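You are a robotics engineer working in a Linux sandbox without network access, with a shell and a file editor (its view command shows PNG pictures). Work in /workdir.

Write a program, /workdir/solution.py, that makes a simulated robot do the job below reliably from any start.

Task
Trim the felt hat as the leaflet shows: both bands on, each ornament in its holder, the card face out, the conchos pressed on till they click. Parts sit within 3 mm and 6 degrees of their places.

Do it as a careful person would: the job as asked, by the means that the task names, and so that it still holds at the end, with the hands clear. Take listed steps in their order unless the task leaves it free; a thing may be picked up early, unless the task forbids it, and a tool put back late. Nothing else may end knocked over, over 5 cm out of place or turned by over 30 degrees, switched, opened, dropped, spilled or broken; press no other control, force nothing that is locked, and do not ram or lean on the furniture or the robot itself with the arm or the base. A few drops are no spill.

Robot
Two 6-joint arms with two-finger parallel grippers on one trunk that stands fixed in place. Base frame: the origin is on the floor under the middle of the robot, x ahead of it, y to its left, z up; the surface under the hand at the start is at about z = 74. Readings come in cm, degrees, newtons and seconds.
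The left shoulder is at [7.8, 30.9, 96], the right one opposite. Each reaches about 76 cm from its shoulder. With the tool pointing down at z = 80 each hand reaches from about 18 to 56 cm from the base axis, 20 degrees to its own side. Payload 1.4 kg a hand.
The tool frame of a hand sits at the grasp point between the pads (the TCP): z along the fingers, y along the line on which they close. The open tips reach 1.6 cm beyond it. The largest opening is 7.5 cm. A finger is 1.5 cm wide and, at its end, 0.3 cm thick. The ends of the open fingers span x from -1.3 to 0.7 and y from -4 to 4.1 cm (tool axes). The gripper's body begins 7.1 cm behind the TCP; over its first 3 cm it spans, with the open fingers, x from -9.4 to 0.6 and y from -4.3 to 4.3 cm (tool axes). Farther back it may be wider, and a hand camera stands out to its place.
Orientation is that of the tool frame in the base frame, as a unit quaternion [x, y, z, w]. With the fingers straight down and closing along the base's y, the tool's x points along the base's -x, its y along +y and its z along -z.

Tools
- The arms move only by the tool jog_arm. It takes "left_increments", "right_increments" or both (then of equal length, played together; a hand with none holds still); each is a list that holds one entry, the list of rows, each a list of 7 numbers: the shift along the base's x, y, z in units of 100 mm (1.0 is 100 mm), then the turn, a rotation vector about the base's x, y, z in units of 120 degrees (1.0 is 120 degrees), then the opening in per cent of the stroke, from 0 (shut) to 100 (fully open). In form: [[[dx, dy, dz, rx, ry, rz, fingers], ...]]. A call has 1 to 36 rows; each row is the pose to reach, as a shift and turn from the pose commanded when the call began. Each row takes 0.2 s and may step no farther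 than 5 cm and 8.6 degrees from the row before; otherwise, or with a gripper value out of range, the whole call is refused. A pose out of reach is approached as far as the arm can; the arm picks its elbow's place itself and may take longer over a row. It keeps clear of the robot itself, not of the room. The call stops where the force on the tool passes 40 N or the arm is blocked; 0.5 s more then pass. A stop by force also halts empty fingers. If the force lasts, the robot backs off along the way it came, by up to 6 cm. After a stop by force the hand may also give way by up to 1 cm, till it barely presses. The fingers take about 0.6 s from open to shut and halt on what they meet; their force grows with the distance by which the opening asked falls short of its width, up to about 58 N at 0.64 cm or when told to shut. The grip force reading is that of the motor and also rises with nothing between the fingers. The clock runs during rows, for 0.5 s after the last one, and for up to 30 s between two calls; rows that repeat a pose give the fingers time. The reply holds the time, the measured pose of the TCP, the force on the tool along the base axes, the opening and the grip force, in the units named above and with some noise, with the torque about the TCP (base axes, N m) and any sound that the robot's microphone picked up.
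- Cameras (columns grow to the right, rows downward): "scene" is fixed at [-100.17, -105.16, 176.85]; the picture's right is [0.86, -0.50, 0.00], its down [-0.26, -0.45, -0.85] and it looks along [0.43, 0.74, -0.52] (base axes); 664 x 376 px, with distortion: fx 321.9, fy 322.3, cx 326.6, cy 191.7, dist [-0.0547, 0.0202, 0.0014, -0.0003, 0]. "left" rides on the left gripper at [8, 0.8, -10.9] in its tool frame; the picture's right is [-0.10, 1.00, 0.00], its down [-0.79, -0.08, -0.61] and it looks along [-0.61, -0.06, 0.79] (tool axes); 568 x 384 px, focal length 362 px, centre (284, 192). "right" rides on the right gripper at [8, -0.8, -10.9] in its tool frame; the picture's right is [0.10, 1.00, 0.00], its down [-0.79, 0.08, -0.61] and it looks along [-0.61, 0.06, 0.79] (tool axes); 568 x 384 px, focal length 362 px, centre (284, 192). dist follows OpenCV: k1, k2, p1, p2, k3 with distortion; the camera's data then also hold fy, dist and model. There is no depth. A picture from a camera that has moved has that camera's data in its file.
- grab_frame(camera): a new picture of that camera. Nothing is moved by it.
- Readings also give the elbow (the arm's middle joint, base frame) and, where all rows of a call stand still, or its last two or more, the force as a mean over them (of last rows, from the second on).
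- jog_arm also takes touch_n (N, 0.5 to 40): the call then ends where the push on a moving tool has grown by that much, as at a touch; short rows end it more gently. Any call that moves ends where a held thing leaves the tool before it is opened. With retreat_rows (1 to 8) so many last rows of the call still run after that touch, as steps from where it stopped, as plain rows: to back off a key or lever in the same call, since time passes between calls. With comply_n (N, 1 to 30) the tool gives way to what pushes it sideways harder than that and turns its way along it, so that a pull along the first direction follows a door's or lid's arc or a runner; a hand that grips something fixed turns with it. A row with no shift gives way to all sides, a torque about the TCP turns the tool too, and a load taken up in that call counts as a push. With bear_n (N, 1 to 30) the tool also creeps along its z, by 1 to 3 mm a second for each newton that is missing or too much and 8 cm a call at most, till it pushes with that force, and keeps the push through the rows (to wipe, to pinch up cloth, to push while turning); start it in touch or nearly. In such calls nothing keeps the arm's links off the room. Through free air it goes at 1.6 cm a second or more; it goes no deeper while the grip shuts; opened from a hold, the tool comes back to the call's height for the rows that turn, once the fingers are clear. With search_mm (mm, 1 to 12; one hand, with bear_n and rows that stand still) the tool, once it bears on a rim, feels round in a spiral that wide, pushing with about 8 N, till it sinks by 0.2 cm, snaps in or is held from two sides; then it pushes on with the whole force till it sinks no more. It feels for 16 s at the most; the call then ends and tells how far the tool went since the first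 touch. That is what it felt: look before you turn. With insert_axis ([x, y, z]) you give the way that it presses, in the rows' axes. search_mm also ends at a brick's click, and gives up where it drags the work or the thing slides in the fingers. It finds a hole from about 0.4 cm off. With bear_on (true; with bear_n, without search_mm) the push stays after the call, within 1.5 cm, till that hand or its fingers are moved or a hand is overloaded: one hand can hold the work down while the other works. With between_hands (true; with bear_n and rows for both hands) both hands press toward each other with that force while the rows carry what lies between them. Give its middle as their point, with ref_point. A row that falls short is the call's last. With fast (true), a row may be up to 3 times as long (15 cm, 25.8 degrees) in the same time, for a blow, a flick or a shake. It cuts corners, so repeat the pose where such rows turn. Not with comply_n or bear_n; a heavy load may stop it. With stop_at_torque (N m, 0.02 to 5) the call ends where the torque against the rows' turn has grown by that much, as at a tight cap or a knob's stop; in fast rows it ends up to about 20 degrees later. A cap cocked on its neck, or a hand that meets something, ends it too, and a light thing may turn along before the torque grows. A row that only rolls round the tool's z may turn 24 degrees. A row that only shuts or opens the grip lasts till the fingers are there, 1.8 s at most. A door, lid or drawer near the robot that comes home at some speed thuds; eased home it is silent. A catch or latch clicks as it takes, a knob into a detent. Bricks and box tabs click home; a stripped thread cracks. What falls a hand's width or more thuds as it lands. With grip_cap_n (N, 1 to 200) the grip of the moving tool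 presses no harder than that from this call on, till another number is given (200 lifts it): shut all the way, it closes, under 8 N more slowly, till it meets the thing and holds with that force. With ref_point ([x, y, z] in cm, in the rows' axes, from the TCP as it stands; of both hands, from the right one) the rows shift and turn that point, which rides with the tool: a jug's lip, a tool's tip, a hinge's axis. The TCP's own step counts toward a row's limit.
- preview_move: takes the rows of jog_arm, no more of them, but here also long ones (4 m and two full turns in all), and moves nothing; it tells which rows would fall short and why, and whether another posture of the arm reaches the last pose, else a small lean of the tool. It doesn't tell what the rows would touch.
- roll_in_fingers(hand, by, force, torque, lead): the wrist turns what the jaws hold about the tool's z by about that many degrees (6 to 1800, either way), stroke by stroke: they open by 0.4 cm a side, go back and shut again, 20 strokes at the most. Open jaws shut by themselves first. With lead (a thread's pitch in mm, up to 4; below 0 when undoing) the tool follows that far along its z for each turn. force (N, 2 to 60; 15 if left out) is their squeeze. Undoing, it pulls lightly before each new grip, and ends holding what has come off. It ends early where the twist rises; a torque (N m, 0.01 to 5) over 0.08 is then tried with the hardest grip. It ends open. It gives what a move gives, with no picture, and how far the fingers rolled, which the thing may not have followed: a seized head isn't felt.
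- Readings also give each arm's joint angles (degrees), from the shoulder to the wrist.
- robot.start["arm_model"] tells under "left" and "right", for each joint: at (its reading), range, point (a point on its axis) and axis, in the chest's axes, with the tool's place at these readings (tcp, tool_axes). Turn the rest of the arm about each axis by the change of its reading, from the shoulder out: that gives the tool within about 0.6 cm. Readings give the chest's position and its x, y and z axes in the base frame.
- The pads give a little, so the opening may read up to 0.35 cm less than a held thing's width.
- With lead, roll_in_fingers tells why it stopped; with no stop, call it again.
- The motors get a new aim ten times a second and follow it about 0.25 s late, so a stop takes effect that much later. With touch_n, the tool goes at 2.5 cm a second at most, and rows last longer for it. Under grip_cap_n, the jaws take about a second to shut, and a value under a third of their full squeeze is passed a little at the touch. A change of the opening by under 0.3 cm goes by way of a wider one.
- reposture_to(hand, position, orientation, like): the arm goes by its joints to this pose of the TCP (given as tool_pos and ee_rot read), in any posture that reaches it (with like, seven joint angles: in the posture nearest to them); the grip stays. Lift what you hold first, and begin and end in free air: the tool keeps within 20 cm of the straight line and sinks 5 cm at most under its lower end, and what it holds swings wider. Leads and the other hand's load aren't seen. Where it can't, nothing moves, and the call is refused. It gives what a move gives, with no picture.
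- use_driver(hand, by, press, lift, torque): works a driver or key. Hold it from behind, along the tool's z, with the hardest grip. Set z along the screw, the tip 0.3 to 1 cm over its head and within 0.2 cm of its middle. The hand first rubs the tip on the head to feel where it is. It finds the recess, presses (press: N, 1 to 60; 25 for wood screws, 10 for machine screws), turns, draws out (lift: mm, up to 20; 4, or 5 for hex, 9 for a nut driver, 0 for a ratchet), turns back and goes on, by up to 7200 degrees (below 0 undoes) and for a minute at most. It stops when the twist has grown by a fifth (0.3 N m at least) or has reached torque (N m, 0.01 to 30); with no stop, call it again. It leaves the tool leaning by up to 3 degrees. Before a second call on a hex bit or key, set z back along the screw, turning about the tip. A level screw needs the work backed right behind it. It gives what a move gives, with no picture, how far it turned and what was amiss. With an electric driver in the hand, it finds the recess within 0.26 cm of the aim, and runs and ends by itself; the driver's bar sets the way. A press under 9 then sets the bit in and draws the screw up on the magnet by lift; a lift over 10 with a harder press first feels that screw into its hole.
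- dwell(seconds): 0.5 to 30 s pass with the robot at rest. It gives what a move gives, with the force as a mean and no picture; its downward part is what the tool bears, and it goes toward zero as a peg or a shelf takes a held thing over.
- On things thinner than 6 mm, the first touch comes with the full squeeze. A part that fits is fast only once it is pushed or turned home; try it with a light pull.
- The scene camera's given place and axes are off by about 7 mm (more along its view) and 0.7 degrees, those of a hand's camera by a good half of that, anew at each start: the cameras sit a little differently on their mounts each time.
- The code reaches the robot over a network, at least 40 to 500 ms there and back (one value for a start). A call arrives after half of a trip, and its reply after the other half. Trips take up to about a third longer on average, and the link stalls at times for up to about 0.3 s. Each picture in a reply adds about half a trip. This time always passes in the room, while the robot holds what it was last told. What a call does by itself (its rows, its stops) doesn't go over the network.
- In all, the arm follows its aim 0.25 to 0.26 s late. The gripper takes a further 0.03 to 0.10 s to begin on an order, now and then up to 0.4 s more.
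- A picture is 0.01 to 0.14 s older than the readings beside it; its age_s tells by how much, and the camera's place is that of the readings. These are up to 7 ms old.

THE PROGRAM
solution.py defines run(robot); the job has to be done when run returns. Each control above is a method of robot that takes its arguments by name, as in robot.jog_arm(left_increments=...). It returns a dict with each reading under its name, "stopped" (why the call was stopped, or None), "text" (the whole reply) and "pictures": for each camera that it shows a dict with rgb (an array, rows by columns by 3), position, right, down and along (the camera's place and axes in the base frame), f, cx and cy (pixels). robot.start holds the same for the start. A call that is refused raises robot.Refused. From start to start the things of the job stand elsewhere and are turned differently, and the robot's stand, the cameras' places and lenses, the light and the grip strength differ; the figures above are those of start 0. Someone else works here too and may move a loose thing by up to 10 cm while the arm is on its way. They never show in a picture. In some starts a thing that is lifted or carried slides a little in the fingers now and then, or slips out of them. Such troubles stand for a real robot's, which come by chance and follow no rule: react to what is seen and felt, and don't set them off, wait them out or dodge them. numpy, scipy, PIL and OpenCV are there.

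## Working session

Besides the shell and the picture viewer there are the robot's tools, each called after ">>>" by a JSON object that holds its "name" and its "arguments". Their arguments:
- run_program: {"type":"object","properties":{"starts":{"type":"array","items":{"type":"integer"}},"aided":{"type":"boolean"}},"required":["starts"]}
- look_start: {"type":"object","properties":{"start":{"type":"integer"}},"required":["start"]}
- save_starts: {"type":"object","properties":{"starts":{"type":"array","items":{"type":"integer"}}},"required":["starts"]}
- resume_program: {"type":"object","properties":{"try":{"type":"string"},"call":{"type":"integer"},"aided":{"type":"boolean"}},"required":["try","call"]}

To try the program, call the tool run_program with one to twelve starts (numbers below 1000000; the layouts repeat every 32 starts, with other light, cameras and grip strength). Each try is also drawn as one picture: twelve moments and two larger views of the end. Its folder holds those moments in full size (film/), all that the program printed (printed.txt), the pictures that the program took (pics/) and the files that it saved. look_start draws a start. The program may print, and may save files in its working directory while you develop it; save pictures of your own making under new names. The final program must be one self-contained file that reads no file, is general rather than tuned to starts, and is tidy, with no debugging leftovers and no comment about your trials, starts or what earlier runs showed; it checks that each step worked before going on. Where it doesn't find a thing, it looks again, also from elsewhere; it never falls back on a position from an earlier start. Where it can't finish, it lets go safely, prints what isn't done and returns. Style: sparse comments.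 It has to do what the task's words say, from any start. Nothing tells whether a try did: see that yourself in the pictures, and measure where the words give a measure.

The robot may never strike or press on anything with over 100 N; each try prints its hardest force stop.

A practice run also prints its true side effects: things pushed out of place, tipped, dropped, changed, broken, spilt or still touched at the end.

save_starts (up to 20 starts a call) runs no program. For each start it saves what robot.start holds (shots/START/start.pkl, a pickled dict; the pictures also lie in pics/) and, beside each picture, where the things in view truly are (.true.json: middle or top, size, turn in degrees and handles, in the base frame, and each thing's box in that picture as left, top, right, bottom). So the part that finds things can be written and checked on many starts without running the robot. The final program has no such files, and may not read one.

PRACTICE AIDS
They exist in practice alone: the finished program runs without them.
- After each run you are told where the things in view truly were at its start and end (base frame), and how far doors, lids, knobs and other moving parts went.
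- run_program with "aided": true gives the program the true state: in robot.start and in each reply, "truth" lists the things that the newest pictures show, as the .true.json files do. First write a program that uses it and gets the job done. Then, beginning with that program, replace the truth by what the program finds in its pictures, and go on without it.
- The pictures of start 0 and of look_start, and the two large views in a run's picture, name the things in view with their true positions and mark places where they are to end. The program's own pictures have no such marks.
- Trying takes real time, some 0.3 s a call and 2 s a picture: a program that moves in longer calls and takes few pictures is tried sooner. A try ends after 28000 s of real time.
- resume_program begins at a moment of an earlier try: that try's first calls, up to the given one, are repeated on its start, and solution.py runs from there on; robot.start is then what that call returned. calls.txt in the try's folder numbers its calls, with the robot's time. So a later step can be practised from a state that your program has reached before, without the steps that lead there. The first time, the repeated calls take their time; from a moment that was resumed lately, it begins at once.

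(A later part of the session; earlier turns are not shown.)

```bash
        self.find('hat', between + (5, 0, 0), 16, ANY_YAW, pictures['left'][4:5] + pictures['right'][3:])
        scene.locate('leaflet', [pictures['left'][5], *pictures['right'][4:]], np.array([68, between[1], TABLE]), 12, FRONT + np.arange(-24, 25, 4))
        trace('leaflet', 'leaflet' in scene and (scene['leaflet'][:3, 3], heading(scene['leaflet'])))

    def find_studs(self):
        """The studs tell which way round the hat lies."""
        scene = self.scene
        for _ in range(2):
            studs = carry(scene['hat'], (13.5, 0, 0.5))
            arm = self.use('left' if studs[1] > 3 else 'right')
            yaws = sorted(arm.bearing(studs) + np.arange(-90, 91, 30), key=lambda yaw: abs(wrap(yaw - heading(scene['hat']) - 180)))
            if arm.view(studs, yaws, 15, 24, (), 88) is not None:
                u = arm.picture.project(carry(inv(scene.eye('hat', arm.hand)), np.c_[STUDS, [0.5] * 3]))
                rgb = arm.picture.look_up(arm.picture.rgb, u[:, None] + oval(4, 4, 0, 8)[0][:, :2])
                brass = (hue(rgb) - hue(arm.picture.look_up(arm.picture.backdrop, u))[:, None])[..., 2].mean(1)
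                trace('studs', brass, arm.seen)
                if np.median(brass) < -0.1:
                    return
            scene.put('hat', scene['hat'] @ turn('z', 180), (0.2, 0.2, 0.02, 0.05, 0.05, 2))
        raise Failed('the studs are not to be found')

    # ------------------------------------------------------------ the hat

    def hat_strokes(self, goal):
        """Ways to slide the hat toward a pose, with two fingertips pressed on the flat part of its brim."""
        hat, options = self.scene['hat'], []
        left = gap(goal, hat)
        for part in {min(1, most / max(abs(left[5]), 1)) for most in (95, 60, 45, 30, 15)}:
            for angle, way in itertools.product((-30, -10, 10, 30, 150, 165, 180, 195, 210), (90, -90)):
                point = (13.55 * np.cos(np.radians(angle)), 12.2 * np.sin(np.radians(angle)), 0)
                for pitch in (0, 20):
                    grasp = tip_grasp(point + (0, 0, curl(point[1])) * UP, angle + way, pitch)
                    poses = [moved(hat, left * part * k / 8) @ grasp for k in range(9)]
                    options.append((pitch / 30 - abs(left[5]) * part / 15, poses[::2] + [shift(z=4) @ poses[0]], poses))
        return options

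    def turn_hat(self):
        """Turn the hat on the spot till its holder side is toward the robot."""
        scene = self.scene
        self.find_studs()
        spot = scene['hat'][:3, 3]
        for _ in range(10):
            if abs(wrap(heading(scene['hat']) - FRONT)) < 7:
                return
            options = self.hat_strokes(flat(*spot, FRONT))
            plans = [(*plan, hand) for hand, arm in self.arms.items() if (plan := self.rank(arm, options, 3.2, ['hat'], 0.5))]
            if not plans:
                raise Failed('no hand can turn the hat')
            _, poses, hand = min(plans, key=lambda plan: plan[0])
            arm, grasp = self.use(hand), inv(scene['hat']) @ poses[0]
            arm.travel(shift(z=4) @ poses[0], 3.2)
            arm.look()
            if arm.seen['hat'][1] > 10 and not arm.seen['hat'][0]:
                raise Failed('the hat is not where it was')
            arm.slide(shift(z=0.6) @ scene['hat'] @ grasp)
            arm.settle(shift(z=0.4) @ scene['hat'] @ grasp, tolerance=0.2)
            arm.follow([arm.joints_for(shift(z=-1) @ T) for T in poses], pace=0.35, free=False)
            trace('stroke', hand, arm.reply[hand + '_wrist_force'], heading(scene['hat']), heading(poses[-1] @ inv(grasp)), tru('hat'))
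            expected = arm.tool @ inv(grasp)
            scene.put('hat', flat(*expected[:2, 3], TABLE, heading(expected)), (2, 2, 0.02, 0.05, 0.05, 10))
            arm.slide(shift(z=4) @ arm.tool)
            self.find('hat', scene['hat'][:3, 3], 8, heading(scene['hat']) + np.arange(-70, 71, 7))
            self.find_studs()
        raise Failed('the hat does not turn')

    # ------------------------------------------------------------ the bands

    def band_grasps(self, name):
        """Grasps across the band; the leather's wall leans inward, and the fingers lean with it."""
        ring, lean = (oval(9.85, 8.49, 1.5, 30), 6) if name == 'leather band' else (oval(9.97, 8.6, -0.55, 30), 0)
        return [(abs(pitch - 5) / 30, flat(*P, np.degrees(np.arctan2(T[1], T[0]))) @ turn('x', -lean) @ tip_grasp((0, 0, 0), way, pitch))
                for P, T in zip(*ring) for way in (0, 180) for pitch in (-10, 5, 20, 32)]

    def band_seats(self, name):
        return [self.seat(name) @ turn('z', spin) for spin in ((0,) if name == 'leather band' else (0, 180))]

    def lift_band(self, name):
        scene, plans = self.scene, []
        grasps, top = self.band_grasps(name), 13.3 - SEATS[name][1][2, 3]
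        options = [(cost, [scene[name] @ grasp, shift(z=4) @ scene[name] @ grasp, *(seat @ shift(z=z) @ grasp for z in (top - 5, top))], grasp)
                   for cost, grasp in grasps for seat in self.band_seats(name)]
        for hand, arm in self.arms.items():
            if plan := self.rank(arm, options, 2.2, (), 0.3):
                plans.append((*plan, hand))
        if not plans:
            raise Failed(f'no hand can bring the {name} to the hat')
        _, grasp, hand = min(plans, key=lambda plan: plan[0])
        arm, width = self.use(hand), 0.33 if name == 'leather band' else 0.68
        trace('plan', name, hand, grasp[:3, 3], heading(grasp), tilt_of(grasp @ DOWN), [plan[0] for plan in plans])
        off = self.take(arm, name, grasp, 2.6, 2.4, width)
        scene.put(name, screw(off * (1, 0, 1, 0, 1, 0)) @ inv(grasp), (0.15, 0.15, 0.15, 2, 2, 2), hand, grasp[:3, 3])
        arm.slide(shift(z=4) @ arm.tool, pace=0.4)
        arm.look()
        trace('lift', name, arm.seen, gap(inv(scene.value[name]), grasp))

    def lower_band(self, arm, name):
        """Lower the band over the crown till the inner finger has no more room; from there it slides home."""
        scene, rest = self.scene, SEATS[name][1][2, 3]
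        seats = [seat for seat in self.band_seats(name) if slack(arm.joints_for(seat @ shift(z=13.3 - rest) @ inv(scene.value[name]))) > 0.5]
        if not seats:
            raise Failed('the hat is out of reach')
        spin = min((inv(self.seat(name)) @ seat for seat in seats), key=lambda T: -slack(arm.joints_for(self.seat(name) @ T @ shift(z=6) @ inv(scene.value[name]))))

        def goal(z):
            held = scene.value[name]
            outward = unit(inv(held)[:3, 3] * (1, 1, 0)) * (0.25 if z < 9 else 0)
            return self.seat(name) @ spin @ shift(*outward + (0, 0, z - rest)) @ inv(held), held[:3, 3]

        arm.travel(goal(13.3)[0])
        self.recheck(arm)
        heights = np.arange(8, rest, -0.2)
        room = arm.clearance([arm.joints_for(goal(z)[0]) for z in heights], arm.grip + 0.3)
        lowest = heights[max(np.argmax(np.r_[room, -1] < 0) - 1, 0)]
        for z in (12.2, 9.5, lowest + 1.2):
            arm.slide(goal(z)[0], pace=0.4)
            arm.settle(*goal(z), 0.15, 2)
            self.recheck(arm)
        arm.settle(*goal(lowest), 0.15, 2)
        trace('release', name, lowest, self.misfit(name))
        arm.set_fingers(arm.grip + 0.6)
        scene.put(name, SEATS[name][1] @ spin, (0.12, 0.12, 0.4, 1.5, 1.5, 3), 'hat')
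        scene.doubt('hat', (0.3, 0.3, 0, 0, 0, 1))
        arm.slide(arm.tool @ shift(z=-2.5), pace=0.4)
        arm.slide(shift(z=11 - lowest) @ arm.tool, pace=0.5)

    def check_band(self, arm, name):
        scene, found = self.scene, 0
        for angle in (-35, 35):
            point = carry(scene['hat'] @ turn('z', angle), (0, -9, 2.5))
            seen = arm.view(point, arm.bearing(point) + np.array([0, 20, -20, 40, -40]), 40, 24, [name, 'bead band'])
            found += seen[name][0] if seen else 0
            trace('check', name, seen, self.misfit(name))
        pose, rest = scene.value[name], SEATS[name][1][2, 3]
        if not found or abs(pose[2, 3] - rest) > 0.3 or tilt_of(pose) > 2:
            raise Failed(f'the {name} is not seated')
        scene.put(name, flat(*pose[:2, 3], rest, heading(pose)), (0.08, 0.08, 0.02, 0.1, 0.1, 0.8), 'hat')
        scene.track(name, arm.picture)

    def fit_band(self, name):
        if not self.holder(name):
            self.lift_band(name)
        arm = self.holder(name)
        self.lower_band(arm, name)
        self.check_band(arm, name)
E
cat > dev/src/55_ornament.py <<'E'

    # ------------------------------------------------------------ the card, the picks, the feathers and the flower

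    def ornament_grasps(self, name):
        if name == 'flower':
            return [(abs(pitch) / 40, aim((0, 0, 10.5), yaw, pitch)) for yaw in range(0, 181, 30) for pitch in range(-20, 41, 10)]
        height = KINDS[name].length - (1.5 if name in FEATHERS else 0.8)
        return [(abs(pitch) / 40, aim((0, 0, height), yaw, pitch)) for yaw in (0, 180) for pitch in range(-30, 41, 10)]

    def lift_ornament(self, name):
        scene, kind, board = self.scene, KINDS[name], RACKS[name][0]
        arm, ahead = self.use(SIDES[board]), heading(scene[board]) + 90
        seen = arm.view(carry(scene[name], (0, 0, 0.65 * kind.length)), (ahead, ahead - 25, ahead + 25), 58, 23, [name])
        trace('rack', name, seen)
        if seen and seen[board][1] > 15 and not seen[board][0]:
            raise Failed(f'the {board} is not where it was')
        seat, width, options = self.seat(name), 2 * kind.depth, []
        for cost, grasp in self.ornament_grasps(name):
            poses = [T @ shift(z=height) @ grasp for T in (scene[name], seat) for height in (0, 2.5, 4.2)]
            hidden = not scene.clear_line((poses[4] @ MOUNT[arm.hand])[:3, 3], carry(seat, (0, 0, 2.6)), [name, 'leather band'])
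            options.append((cost + 3 * hidden, poses, grasp))
        plan = self.rank(arm, options, width + 0.7, [name])
        if not plan:
            raise Failed(f'the {arm.hand} hand cannot bring the {name} to its holder')
        grasp = plan[1]
        trace('plan', name, plan[0], heading(grasp), tilt_of(grasp @ DOWN))
        off = self.take(arm, name, grasp, kind.length - grasp[2, 3] + 1.8, width + 2.2, width)
        spread = (0.1, 0.1, 0.1, 2, 2, 2) if name == 'flower' else (0.12, 0.04, 0.1, 0.7, 2, 0.6)
        scene.put(name, screw(off * (1, 0, 1, 0, 1, 0)) @ inv(grasp), spread, arm.hand, grasp[:3, 3])
        arm.slide(shift(*4.2 * scene[name][:3, 2]) @ arm.tool, pace=0.4)
        arm.look()

    def fit_ornament(self, name):
        scene, kind = self.scene, KINDS[name]
        if not self.holder(name):
            self.lift_ornament(name)
        arm = self.holder(name)
        (self.pocket if name == 'card' else self.thread)(arm, name)
        above = kind.length - inv(scene.value[name])[2, 3] + 3
        trace('release', name, self.misfit(name))
        arm.set_fingers(arm.grip + 0.9)
        scene.put(name, SEATS[name][1], (0.08, 0.08, 0.3, 3, 3, 4), 'leather band')
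        arm.slide(shift(z=above) @ arm.tool, pace=0.4)
        ahead = heading(scene['hat']) + 90
        seen = arm.view(carry(scene[name], (0, 0, 0.55 * kind.length)), ahead + np.array([0, 25, -25, 50, -50]), 50, 24, [name])
        trace('check', name, seen, self.misfit(name))
        if seen and seen[name][1] > kind.enough and not (seen[name][0] and abs(self.misfit(name)[2]) < 0.5):
            raise Failed(f'the {name} is not seated')

E
python3 - <<'E'
s=open('/workdir/dev/src_ctx5/50_job.py').read()
t=s[s.index('    def thread('):]
t=t.replace("for peck in PECKS:","for peck in ((0, 0), (0, 0), (0.15, 0), (-0.15, 0), (0, 0.12), (0, -0.12), (0.3, 0), (-0.3, 0)):")
t=t.replace("""            raise Failed('the card sticks in its pocket')
""","""            raise Failed('the card sticks in its pocket')
        for _ in range(3):
            # The seated card is a handle by which to turn the band square on the hat.
            askew = heading(scene.value['leather band'])
            if abs(askew) > 1.2:
                T, point = goal(0.09, 0, 0.2 - mouth, 0)
                arm.nudge(scene['hat'] @ turn('z', -askew - 0.5 * np.sign(askew)) @ inv(scene['hat']) @ T, point, False)
                scene.doubt('leather band', (0.03, 0.03, 0, 0, 0, 0.5 * abs(askew)))
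                scene.doubt('bead band', (0.03, 0.03, 0, 0, 0, 0.5 * abs(askew)))
                self.recheck(arm)
                trace('square', askew, heading(scene.value['leather band']), tru('leather band'), tru('hat'))
""")
t=t.replace("trace('peck', name, peck, gap(inv(self.seat(name) @ shift(z=mouth)) @ scene[name], np.eye(4)))","trace('peck', name, peck, self.misfit(name))").replace("gap(inv(self.seat(name)) @ scene[name], np.eye(4))","self.misfit(name)")
t=t.replace("(inv(self.seat(name)) @ scene[name])[2, 3] - mouth","self.misfit(name)[2] - mouth")
open('/workdir/dev/src/55_ornament.py','a').write(t)
E
cat > dev/src/60_concho.py <<'E'

    # ------------------------------------------------------------ the conchos

    def concho_rests(self, eye, ray):
        """The poses in which a concho could rest with its stone on this ray: flat, or leaning on a board's rim."""
        def stone(z):
            return eye + ray * (TABLE + z - eye[2]) / ray[2]

        boards = [self.scene[board] for board in ('feather board', 'pick board')]
        rests = [shift(*stone(1.0)[:2], TABLE)]
        for board in boards:
            local = carry(inv(board), stone(1.35))[:2]
            outside = np.abs(local) - (12.5, 15)
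            if outside.max() < 0.6:
                rests = [shift(*stone(1.86)[:2], TABLE + 0.86)]
            if -0.3 < outside.max() < 2.2:
                away = heading(board) + np.degrees(np.arctan2(*(np.sign(local) * (outside == outside.max()))[::-1]))
                rests.append(flat(*stone(1.4), away) @ turn('y', 25) @ shift(z=-1))
        return rests

    def spot_conchos(self, picture):
        """Add the conchos that a picture shows and that are not known yet."""
        scene = self.scene
        scene.advance(picture.hand, picture.q)
        camera = scene.camera(picture.hand)
        for u, radius in picture.turquoise_spots():
            ray = carry(camera, np.r_[(u - picture.centre) / picture.focal, 1]) - camera[:3, 3]
            depth = (TABLE + 1.3 - camera[2, 3]) / min(ray[2], -0.1)
            point, free = camera[:3, 3] + depth * ray, [name for name in CONCHOS if name not in scene]
            known = [name for name in CONCHOS if name in scene and np.linalg.norm(scene[name][:2, 3] - point[:2]) < 2.2]
            if not free or known or not 0.32 < radius * depth / picture.focal < 0.75 or not scene.clear_line(camera[:3, 3], point + UP, margin=0.3):
                continue
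            trials = []
            for pose in self.concho_rests(camera[:3, 3], ray):
                trial = scene.copy()
                trial.put(free[0], pose, (0.25, 0.25, 0.1, 1, 4, 0.01) if tilt_of(pose) > 5 else (0.25, 0.25, 0.03, 0.2, 0.2, 0.01))
                trials.append((trial.track(free[0], picture)[0], trial))
            found, trial = max(trials, key=lambda trial: trial[0])
            trace('spot', point, radius * depth / picture.focal, [trial[0] for trial in trials])
            if found >= KINDS[free[0]].enough:
                scene.adopt(trial)

    def find_conchos(self, views):
        for hand, *view in views:
            if all(name in self.scene for name in CONCHOS):
                break
            self.spot_conchos(self.glance(self.use(hand), *view))

    def inspect_concho(self, name):
        """Look at a concho from close by and from two sides, and settle how it rests."""
        scene, pictures = self.scene, []
        point = carry(scene[name], UP)
        arm = self.use('left' if point[1] > 0 else 'right')
        for side in (35, -35):
            if arm.view(point, arm.bearing(point) + side * np.array([1, 0.5, 1.7, 0, 2.3]), 32, 19, [name]) is not None:
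                pictures.append(arm.picture)
        scene.forget(name)
        trials = []
        for picture in pictures:
            scene.advance(arm.hand, picture.q)
            camera = scene.camera(arm.hand)
            for u, _ in picture.turquoise_spots():
                ray = carry(camera, np.r_[(u - picture.centre) / picture.focal, 1]) - camera[:3, 3]
                for pose in self.concho_rests(camera[:3, 3], ray):
                    if np.linalg.norm(pose[:2, 3] - point[:2]) < 2.5:
                        trial = scene.copy()
                        trial.put(name, pose, (0.25, 0.25, 0.12, 1.5, 5, 0.01) if tilt_of(pose) > 5 else (0.25, 0.25, 0.03, 0.2, 0.2, 0.01))
                        trials.append((sum(trial.track(name, other)[0] for other in [picture] + [p for p in pictures if p is not picture]), trial))
        found, trial = max(trials, key=lambda trial: trial[0], default=(0, None))
        trace('inspect', name, [(count, round(tilt_of(trial[name]))) for count, trial in trials], trial and trial[name][:3, 3], tc(point))
        if found < KINDS[name].enough * max(len(pictures), 1):
            raise Failed('a concho is not where it was')
        scene.adopt(trial)

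    def rim_grasp(self, arm, name, place, pitch, opening):
        """The best grasp with this pitch round a concho at a place: (cost, grasp) or None."""
        grasps = [tip_grasp((0, 0, 0.2), yaw, pitch) for yaw in range(0, 360, 15)]
        options = [(abs(pitch) / 25, [place @ shift(z=z) @ grasp for z in (0, 4.2)], grasp) for grasp in grasps]
        return self.rank(arm, options, opening, [name], 0.55)

    def plan_carry(self, arm, name, start, end):
        """The cheapest way (cost, grasp at the start, grasp at the end) to carry a concho between two places, or None."""
        plans = []
        for pitch in (0, 10, -10, 20, -20, 30, -30, 38):
            if plans and abs(pitch) / 12.5 > min(plan[0] for plan in plans):
                break
            taking = self.rim_grasp(arm, name, start, pitch, 3.9)
            leaving = taking and self.rim_grasp(arm, name, end, pitch, 3.3)
            if leaving:
                plans.append((taking[0] + leaving[0], taking[1], leaving[1]))
        return min(plans, key=lambda plan: plan[0], default=None)

    def relay_places(self, name):
        """Flat free places, those that suit both arms first."""
        P = np.array([(x, y, z) for x in range(22, 56, 2) for y in range(-20, 28, 2) for z in (TABLE, TABLE + 0.86)])
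        rings = np.r_[oval(1.8, 1.8, -0.1, 8)[0], oval(3, 3, 1.6, 12)[0], oval(2.6, 2.6, 0.6, 12)[0]]
        d = self.scene.distance(P[:, None] + rings, [name])
        P = P[(d[:, :8] < 0).all(1) & (d[:, 8:] > 0.5).all(1)]
        far = np.max([np.linalg.norm((P - BASE[hand])[:, :2], axis=1) for hand in HANDS], 0)
        cost = np.maximum(far, 44) - 1.5 * np.minimum(self.scene.distance(P + 8 * UP, [name], 7), 7)
        return [shift(*p) for p in P[np.argsort(cost)][:60:3]]

    def lift_concho(self, arm, name, grasp):
        off = self.take(arm, name, grasp, 2.2, 4.2, 2.3)
        self.scene.put(name, screw(off * (1, 0, 1, 0, 1, 0)) @ inv(grasp), (0.1, 0.1, 0.1, 1.5, 1.5, 0.01), arm.hand)
        arm.slide(shift(z=3) @ arm.tool, pace=0.4)
        arm.look()
        trace('lift', name, arm.seen, gap(inv(self.scene.value[name]), grasp))

    def relay(self, name, stud):
        """Set a concho down where the right hand can take it to its stud."""
        scene, plans = self.scene, []
        for hand in sorted(HANDS, key=lambda hand: np.linalg.norm(scene[name][:3, 3] - BASE[hand])):
            if not plans and self.plan_carry(self.arms[hand], name, scene[name], scene[name]):
                for place in self.relay_places(name):
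                    first = self.plan_carry(self.arms[hand], name, scene[name], place)
                    second = first and self.plan_carry(self.arms['right'], name, place, stud)
                    if second:
                        plans.append((first[0] + second[0], hand, place, *first[1:]))
                    if len(plans) > 3 or (plans and plans[-1][0] < 1):
                        break
        if not plans:
            raise Failed('a concho is out of reach')
        cost, hand, place, taking, leaving = min(plans, key=lambda plan: plan[0])
        trace('relay', name, cost, hand, place[:3, 3], tilt_of(taking @ DOWN))
        arm = self.use(hand)
        self.lift_concho(arm, name, taking)
        spin = leaving @ inv(taking)
        arm.travel(place @ shift(z=2.5) @ spin @ inv(scene.value[name]))
        arm.look()
        arm.slide(place @ shift(z=-0.1) @ spin @ inv(scene.value[name]), pace=0.3, free=False)
        arm.set_fingers(3.4)
        scene.put(name, shift(*scene[name][:2, 3], place[2, 3]), (0.3, 0.3, 0.03, 0.2, 0.2, 0.01))
        arm.slide(shift(z=4) @ arm.tool)
        if not arm.look()[name][0]:
            self.inspect_concho(name)

    def press_concho(self, arm, name, stud):
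        scene = self.scene
        options = [(0, [scene['hat'] @ stud @ flat(0, 0, z, yaw) @ inv(scene.value[name]) for z in (0, 3.2)], yaw) for yaw in range(0, 360, 10)]
        plan = self.rank(arm, options, 3.3, [name], 0.55)
        if not plan:
            raise Failed('the stud is out of reach')

        def goal(z, aside=(0, 0)):
            return scene['hat'] @ stud @ flat(*aside, z, plan[1]) @ inv(scene.value[name]), scene.value[name][:3, 3]

        arm.travel(goal(3.2)[0])
        self.recheck(arm)
        arm.settle(*goal(1.8), 0.15, 3)
        self.recheck(arm)
        arm.heard = ''
        for aside in ((0, 0), (0, 0), (0.15, 0), (-0.15, 0), (0, 0.15), (0, -0.15)):
            arm.settle(*goal(0.9, aside), 0.1, 3)
            self.recheck(arm)
            arm.settle(*goal(0.65, aside), 0.07, 3)
            for z in np.arange(0.1, -3, -0.5):
                arm.nudge(*goal(z, aside), free=False)
                trace('press', z, carry(inv(scene['hat'] @ stud), scene[name][:3, 3]), arm.reply[arm.hand + '_wrist_force'], arm.heard, tc(scene[name][:3, 3], 'hat'))
                if arm.heard or arm.reply[arm.hand + '_wrist_force'][2] > 20:
                    break
            if 'snap' in arm.heard or 'click' in arm.heard:
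                break
            arm.nudge(*goal(0.9, aside), free=False)
        else:
            raise Failed('a concho does not click on')
        arm.nudge(*goal(0), free=False)
        arm.set_fingers(3.3)
        scene.put(name, stud @ turn('z', plan[1]), (0.05, 0.05, 0.05, 0.5, 0.5, 0.01), 'hat')
        arm.slide(shift(z=4) @ arm.tool)
        arm.look()
        trace('check', name, arm.seen, tc(scene[name][:3, 3], 'hat'))

    def fit_concho(self, name):
        scene, arm = self.scene, self.arms['right']
        stud = shift(*STUDS[CONCHOS.index(name)], 0.6)
        if not arm.load:
            if name not in scene:
                self.find_conchos(SWEEP)
            if name not in scene:
                raise Failed('a concho is not to be found')
            self.inspect_concho(name)
            plan = tilt_of(scene[name]) < 5 and self.plan_carry(arm, name, scene[name], scene['hat'] @ stud)
            if not plan or plan[0] > 5:
                self.relay(name, scene['hat'] @ stud)
                plan = self.plan_carry(self.use('right'), name, scene[name], scene['hat'] @ stud)
            if not plan:
                raise Failed('a concho is out of reach')
            self.lift_concho(self.use('right'), name, plan[1])
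        self.press_concho(arm, name, stud)
E
cat > dev/src/80_run.py <<'E'

    # ------------------------------------------------------------ the steps in their order

    def back_off(self):
        """Raise both hands out of whatever they are in."""
        for arm in self.arms.values():
            if arm.asked == 0 and not arm.load:
                arm.set_fingers(2)
            for rise in (5, 3, 1.5):
                path = arm.tool[2, 3] < 97 and arm.straight(arm.tool, shift(z=rise) @ arm.tool)
                if path:
                    arm.follow(path, pace=0.4, free=False)
                    break

    def recover(self, name, failure):
        scene, words = self.scene, str(failure)
        self.back_off()
        for other in ('hat', 'feather board', 'pick board', 'leather band', 'bead band'):
            if f'the {other} is not where' in words or f'missed the {other}' in words or f'the {other} slipped' in words:
                self.find_again(other)
        if name in CONCHOS and not self.holder(name) and 'reach' not in words and 'hat' not in words:
            scene.forget(name)

    def attempt(self, name, step, *arguments):
        for _ in range(4):
            try:
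                step(*arguments)
                self.done.append(name)
                trace('DONE', name)
                return True
            except Failed as failure:
                self.troubles[name] = str(failure)
                trace('FAILED', name, failure)
                try:
                    self.recover(name, failure)
                except Failed as worse:
                    self.troubles[name] = str(worse)
                    trace('FAILED', name, worse)
        return False

    def trim(self):
        if (self.attempt('survey', self.survey) and self.attempt('hat', self.turn_hat)
                and all(self.attempt(name, self.fit_band, name) for name in ('leather band', 'bead band'))):
            for name in ORDER:
                self.attempt(name, self.fit_concho if name in CONCHOS else self.fit_ornament, name)
                if self.holder(name):
                    break
            for name in CONCHOS:
                if name not in self.done and not any(arm.load for arm in self.arms.values()):
                    self.attempt(name, self.fit_concho, name)
        for hand, arm in self.arms.items():
            arm.travel(REST[hand])
        for name in ('leather band', 'bead band', *ORDER):
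            if name not in self.done:
                print(f'Not done: {name}. {self.troubles.get(name, "")}')
E
python3 - <<'E'
exec(open('/workdir/dev/ed.py').read())
edit('dev/src/50_job.py',("FRONT = -90\n","""SWEEP = [('left', *view) for view in ((28, 36, 98, 15, -5), (40, 24, 100, 0, 5), (36, 36, 98, -90, -5), (34, 22, 98, 95, -5),
                                      (40, 38, 100, 0, 12), (38, 10, 100, -10, 5), (42, 26, 98, -150 + 45, 0), (44, 28, 98, 80, 0),
                                      (30, 14, 98, -100, 0))]
SWEEP += [('right', *view) for view in ((30, -16, 98, 100, 0), (40, -18, 100, 30, 0), (28, -40, 98, 0, -5), (34, -26, 98, -80, 0),
                                        (40, -40, 100, 0, 8))]
ORDER = ('card', *CONCHOS, 'daisy', 'heart', 'star', 'flower', 'red', 'teal', 'pheasant')
FRONT = -90
"""))
edit('dev/src/35_scene.py',("""    def assume(""","""    def adopt(self, other):
        self.__dict__ = other.__dict__

    def assume("""),("            self.__dict__ = best.__dict__","            self.adopt(best)"))
edit('dev/src/30_vision.py',("""    def response(""","""    def turquoise_spots(self):
        \"\"\"Centres and radii of the round turquoise patches.\"\"\"
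        red, green, blue = np.moveaxis(np.log(self.rgb + 10), 2, 0)
        mask = ((green + blue) / 2 - red > 0.3) & (blue - green < 0.25) & (green - blue < 0.5)
        _, _, stats, centres = cv2.connectedComponentsWithStats(mask[:330].astype(np.uint8))
        return [(centre, np.sqrt(area / np.pi)) for (_, _, w, h, area), centre in zip(stats[1:], centres[1:])
                if area > max(12, 0.5 * w * h) and max(w, h) < 2.2 * min(w, h)]

    def response("""))
E
grep -n "ORDER\|order" dev/e8.py | head; sed -n 1,12p dev/e8.py | cut -c1-250
```

```text
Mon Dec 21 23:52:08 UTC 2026
def face_grasps(name):
    K=KINDS[name]
    if name=='flower': return [(aim((0,0,10.5),yaw,p),2.1,abs(p)/40) for yaw in (0,90,180) for p in range(-20,41,10)]
    z=K.length-(1.5 if name in FEATHERS else .8)
    return [(aim((0,0,z),yaw,p),2*K.depth,abs(p)/40) for yaw in (0,180) for p in range(-30,41,10)]
def edge_grasps(name):
    K=KINDS[name]; z={'card':5.3}.get(name,7.2 if name in PICKS else K.length-3.5)
    return [(aim((0,0,z),90,p),2*K.width,abs(p-20)/40) for p in range(0,41,10)]
def choose(sc,a,name,grasps):
    S=sc[SEATS[name][0]]@SEATS[name][1]; best=[]
    for G,w,cost in grasps:
        poses=[B@shift(z=h)@G for B in (sc[name],S) for h in (0,2,4.2)]; q=[a.joints_for(T) for T in poses]; sl=min(map(slack,q))bash: git: command not found
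```

```bash
cd /workdir && ls dev dev/src runs | head -100 && wc -l dev/src/*.py
```

```text
dev:
b1.py
ba.py
batch.py
c1.py
cal.py
dims.py
e1.py
e10.py
e11.py
e2.py
e3.py
e4.py
e5.py
e6.py
e7.py
e8.py
e9.py
ed.py
em.py
f1.py
f2.py
g1.py
g2.py
harness.py
hist.py
j1.py
j2.py
j3.py
j4.py
j5.py
j6.py
j7.py
j8.py
k.py
k1.py
l1.py
leaf.py
lib0.py
load.py
ov.py
p1.py
p2.py
p3.py
r1.py
r2.py
r3.py
src
src_ctx5
src_old
t1.py
t2.py
t3.py
t4.py
t5.py
t6.py
t7.py
v1.py
v2.py
v3.py
v4.py

dev/src:
10_geom.py
20_models.py
25_shapes.py
30_vision.py
35_scene.py
40_motion.py
50_job.py
55_ornament.py
60_concho.py
80_run.py

runs:
003_start11
004_start3
005_start3
006_start19
006_start2
006_start30
007_start1
007_start2
007_start3
008_start0
008_start1
008_start10
008_start11
008_start2
008_start3
008_start37
008_start4
008_start6
008_start7
008_start8
008_start9
009_start2
009_start3
010_start1
011_start10
  122 dev/src/10_geom.py
  188 dev/src/20_models.py
  106 dev/src/25_shapes.py
   92 dev/src/30_vision.py
  250 dev/src/35_scene.py
  229 dev/src/40_motion.py
  310 dev/src/50_job.py
  139 dev/src/55_ornament.py
  190 dev/src/60_concho.py
   55 dev/src/80_run.py
 1681 total
```

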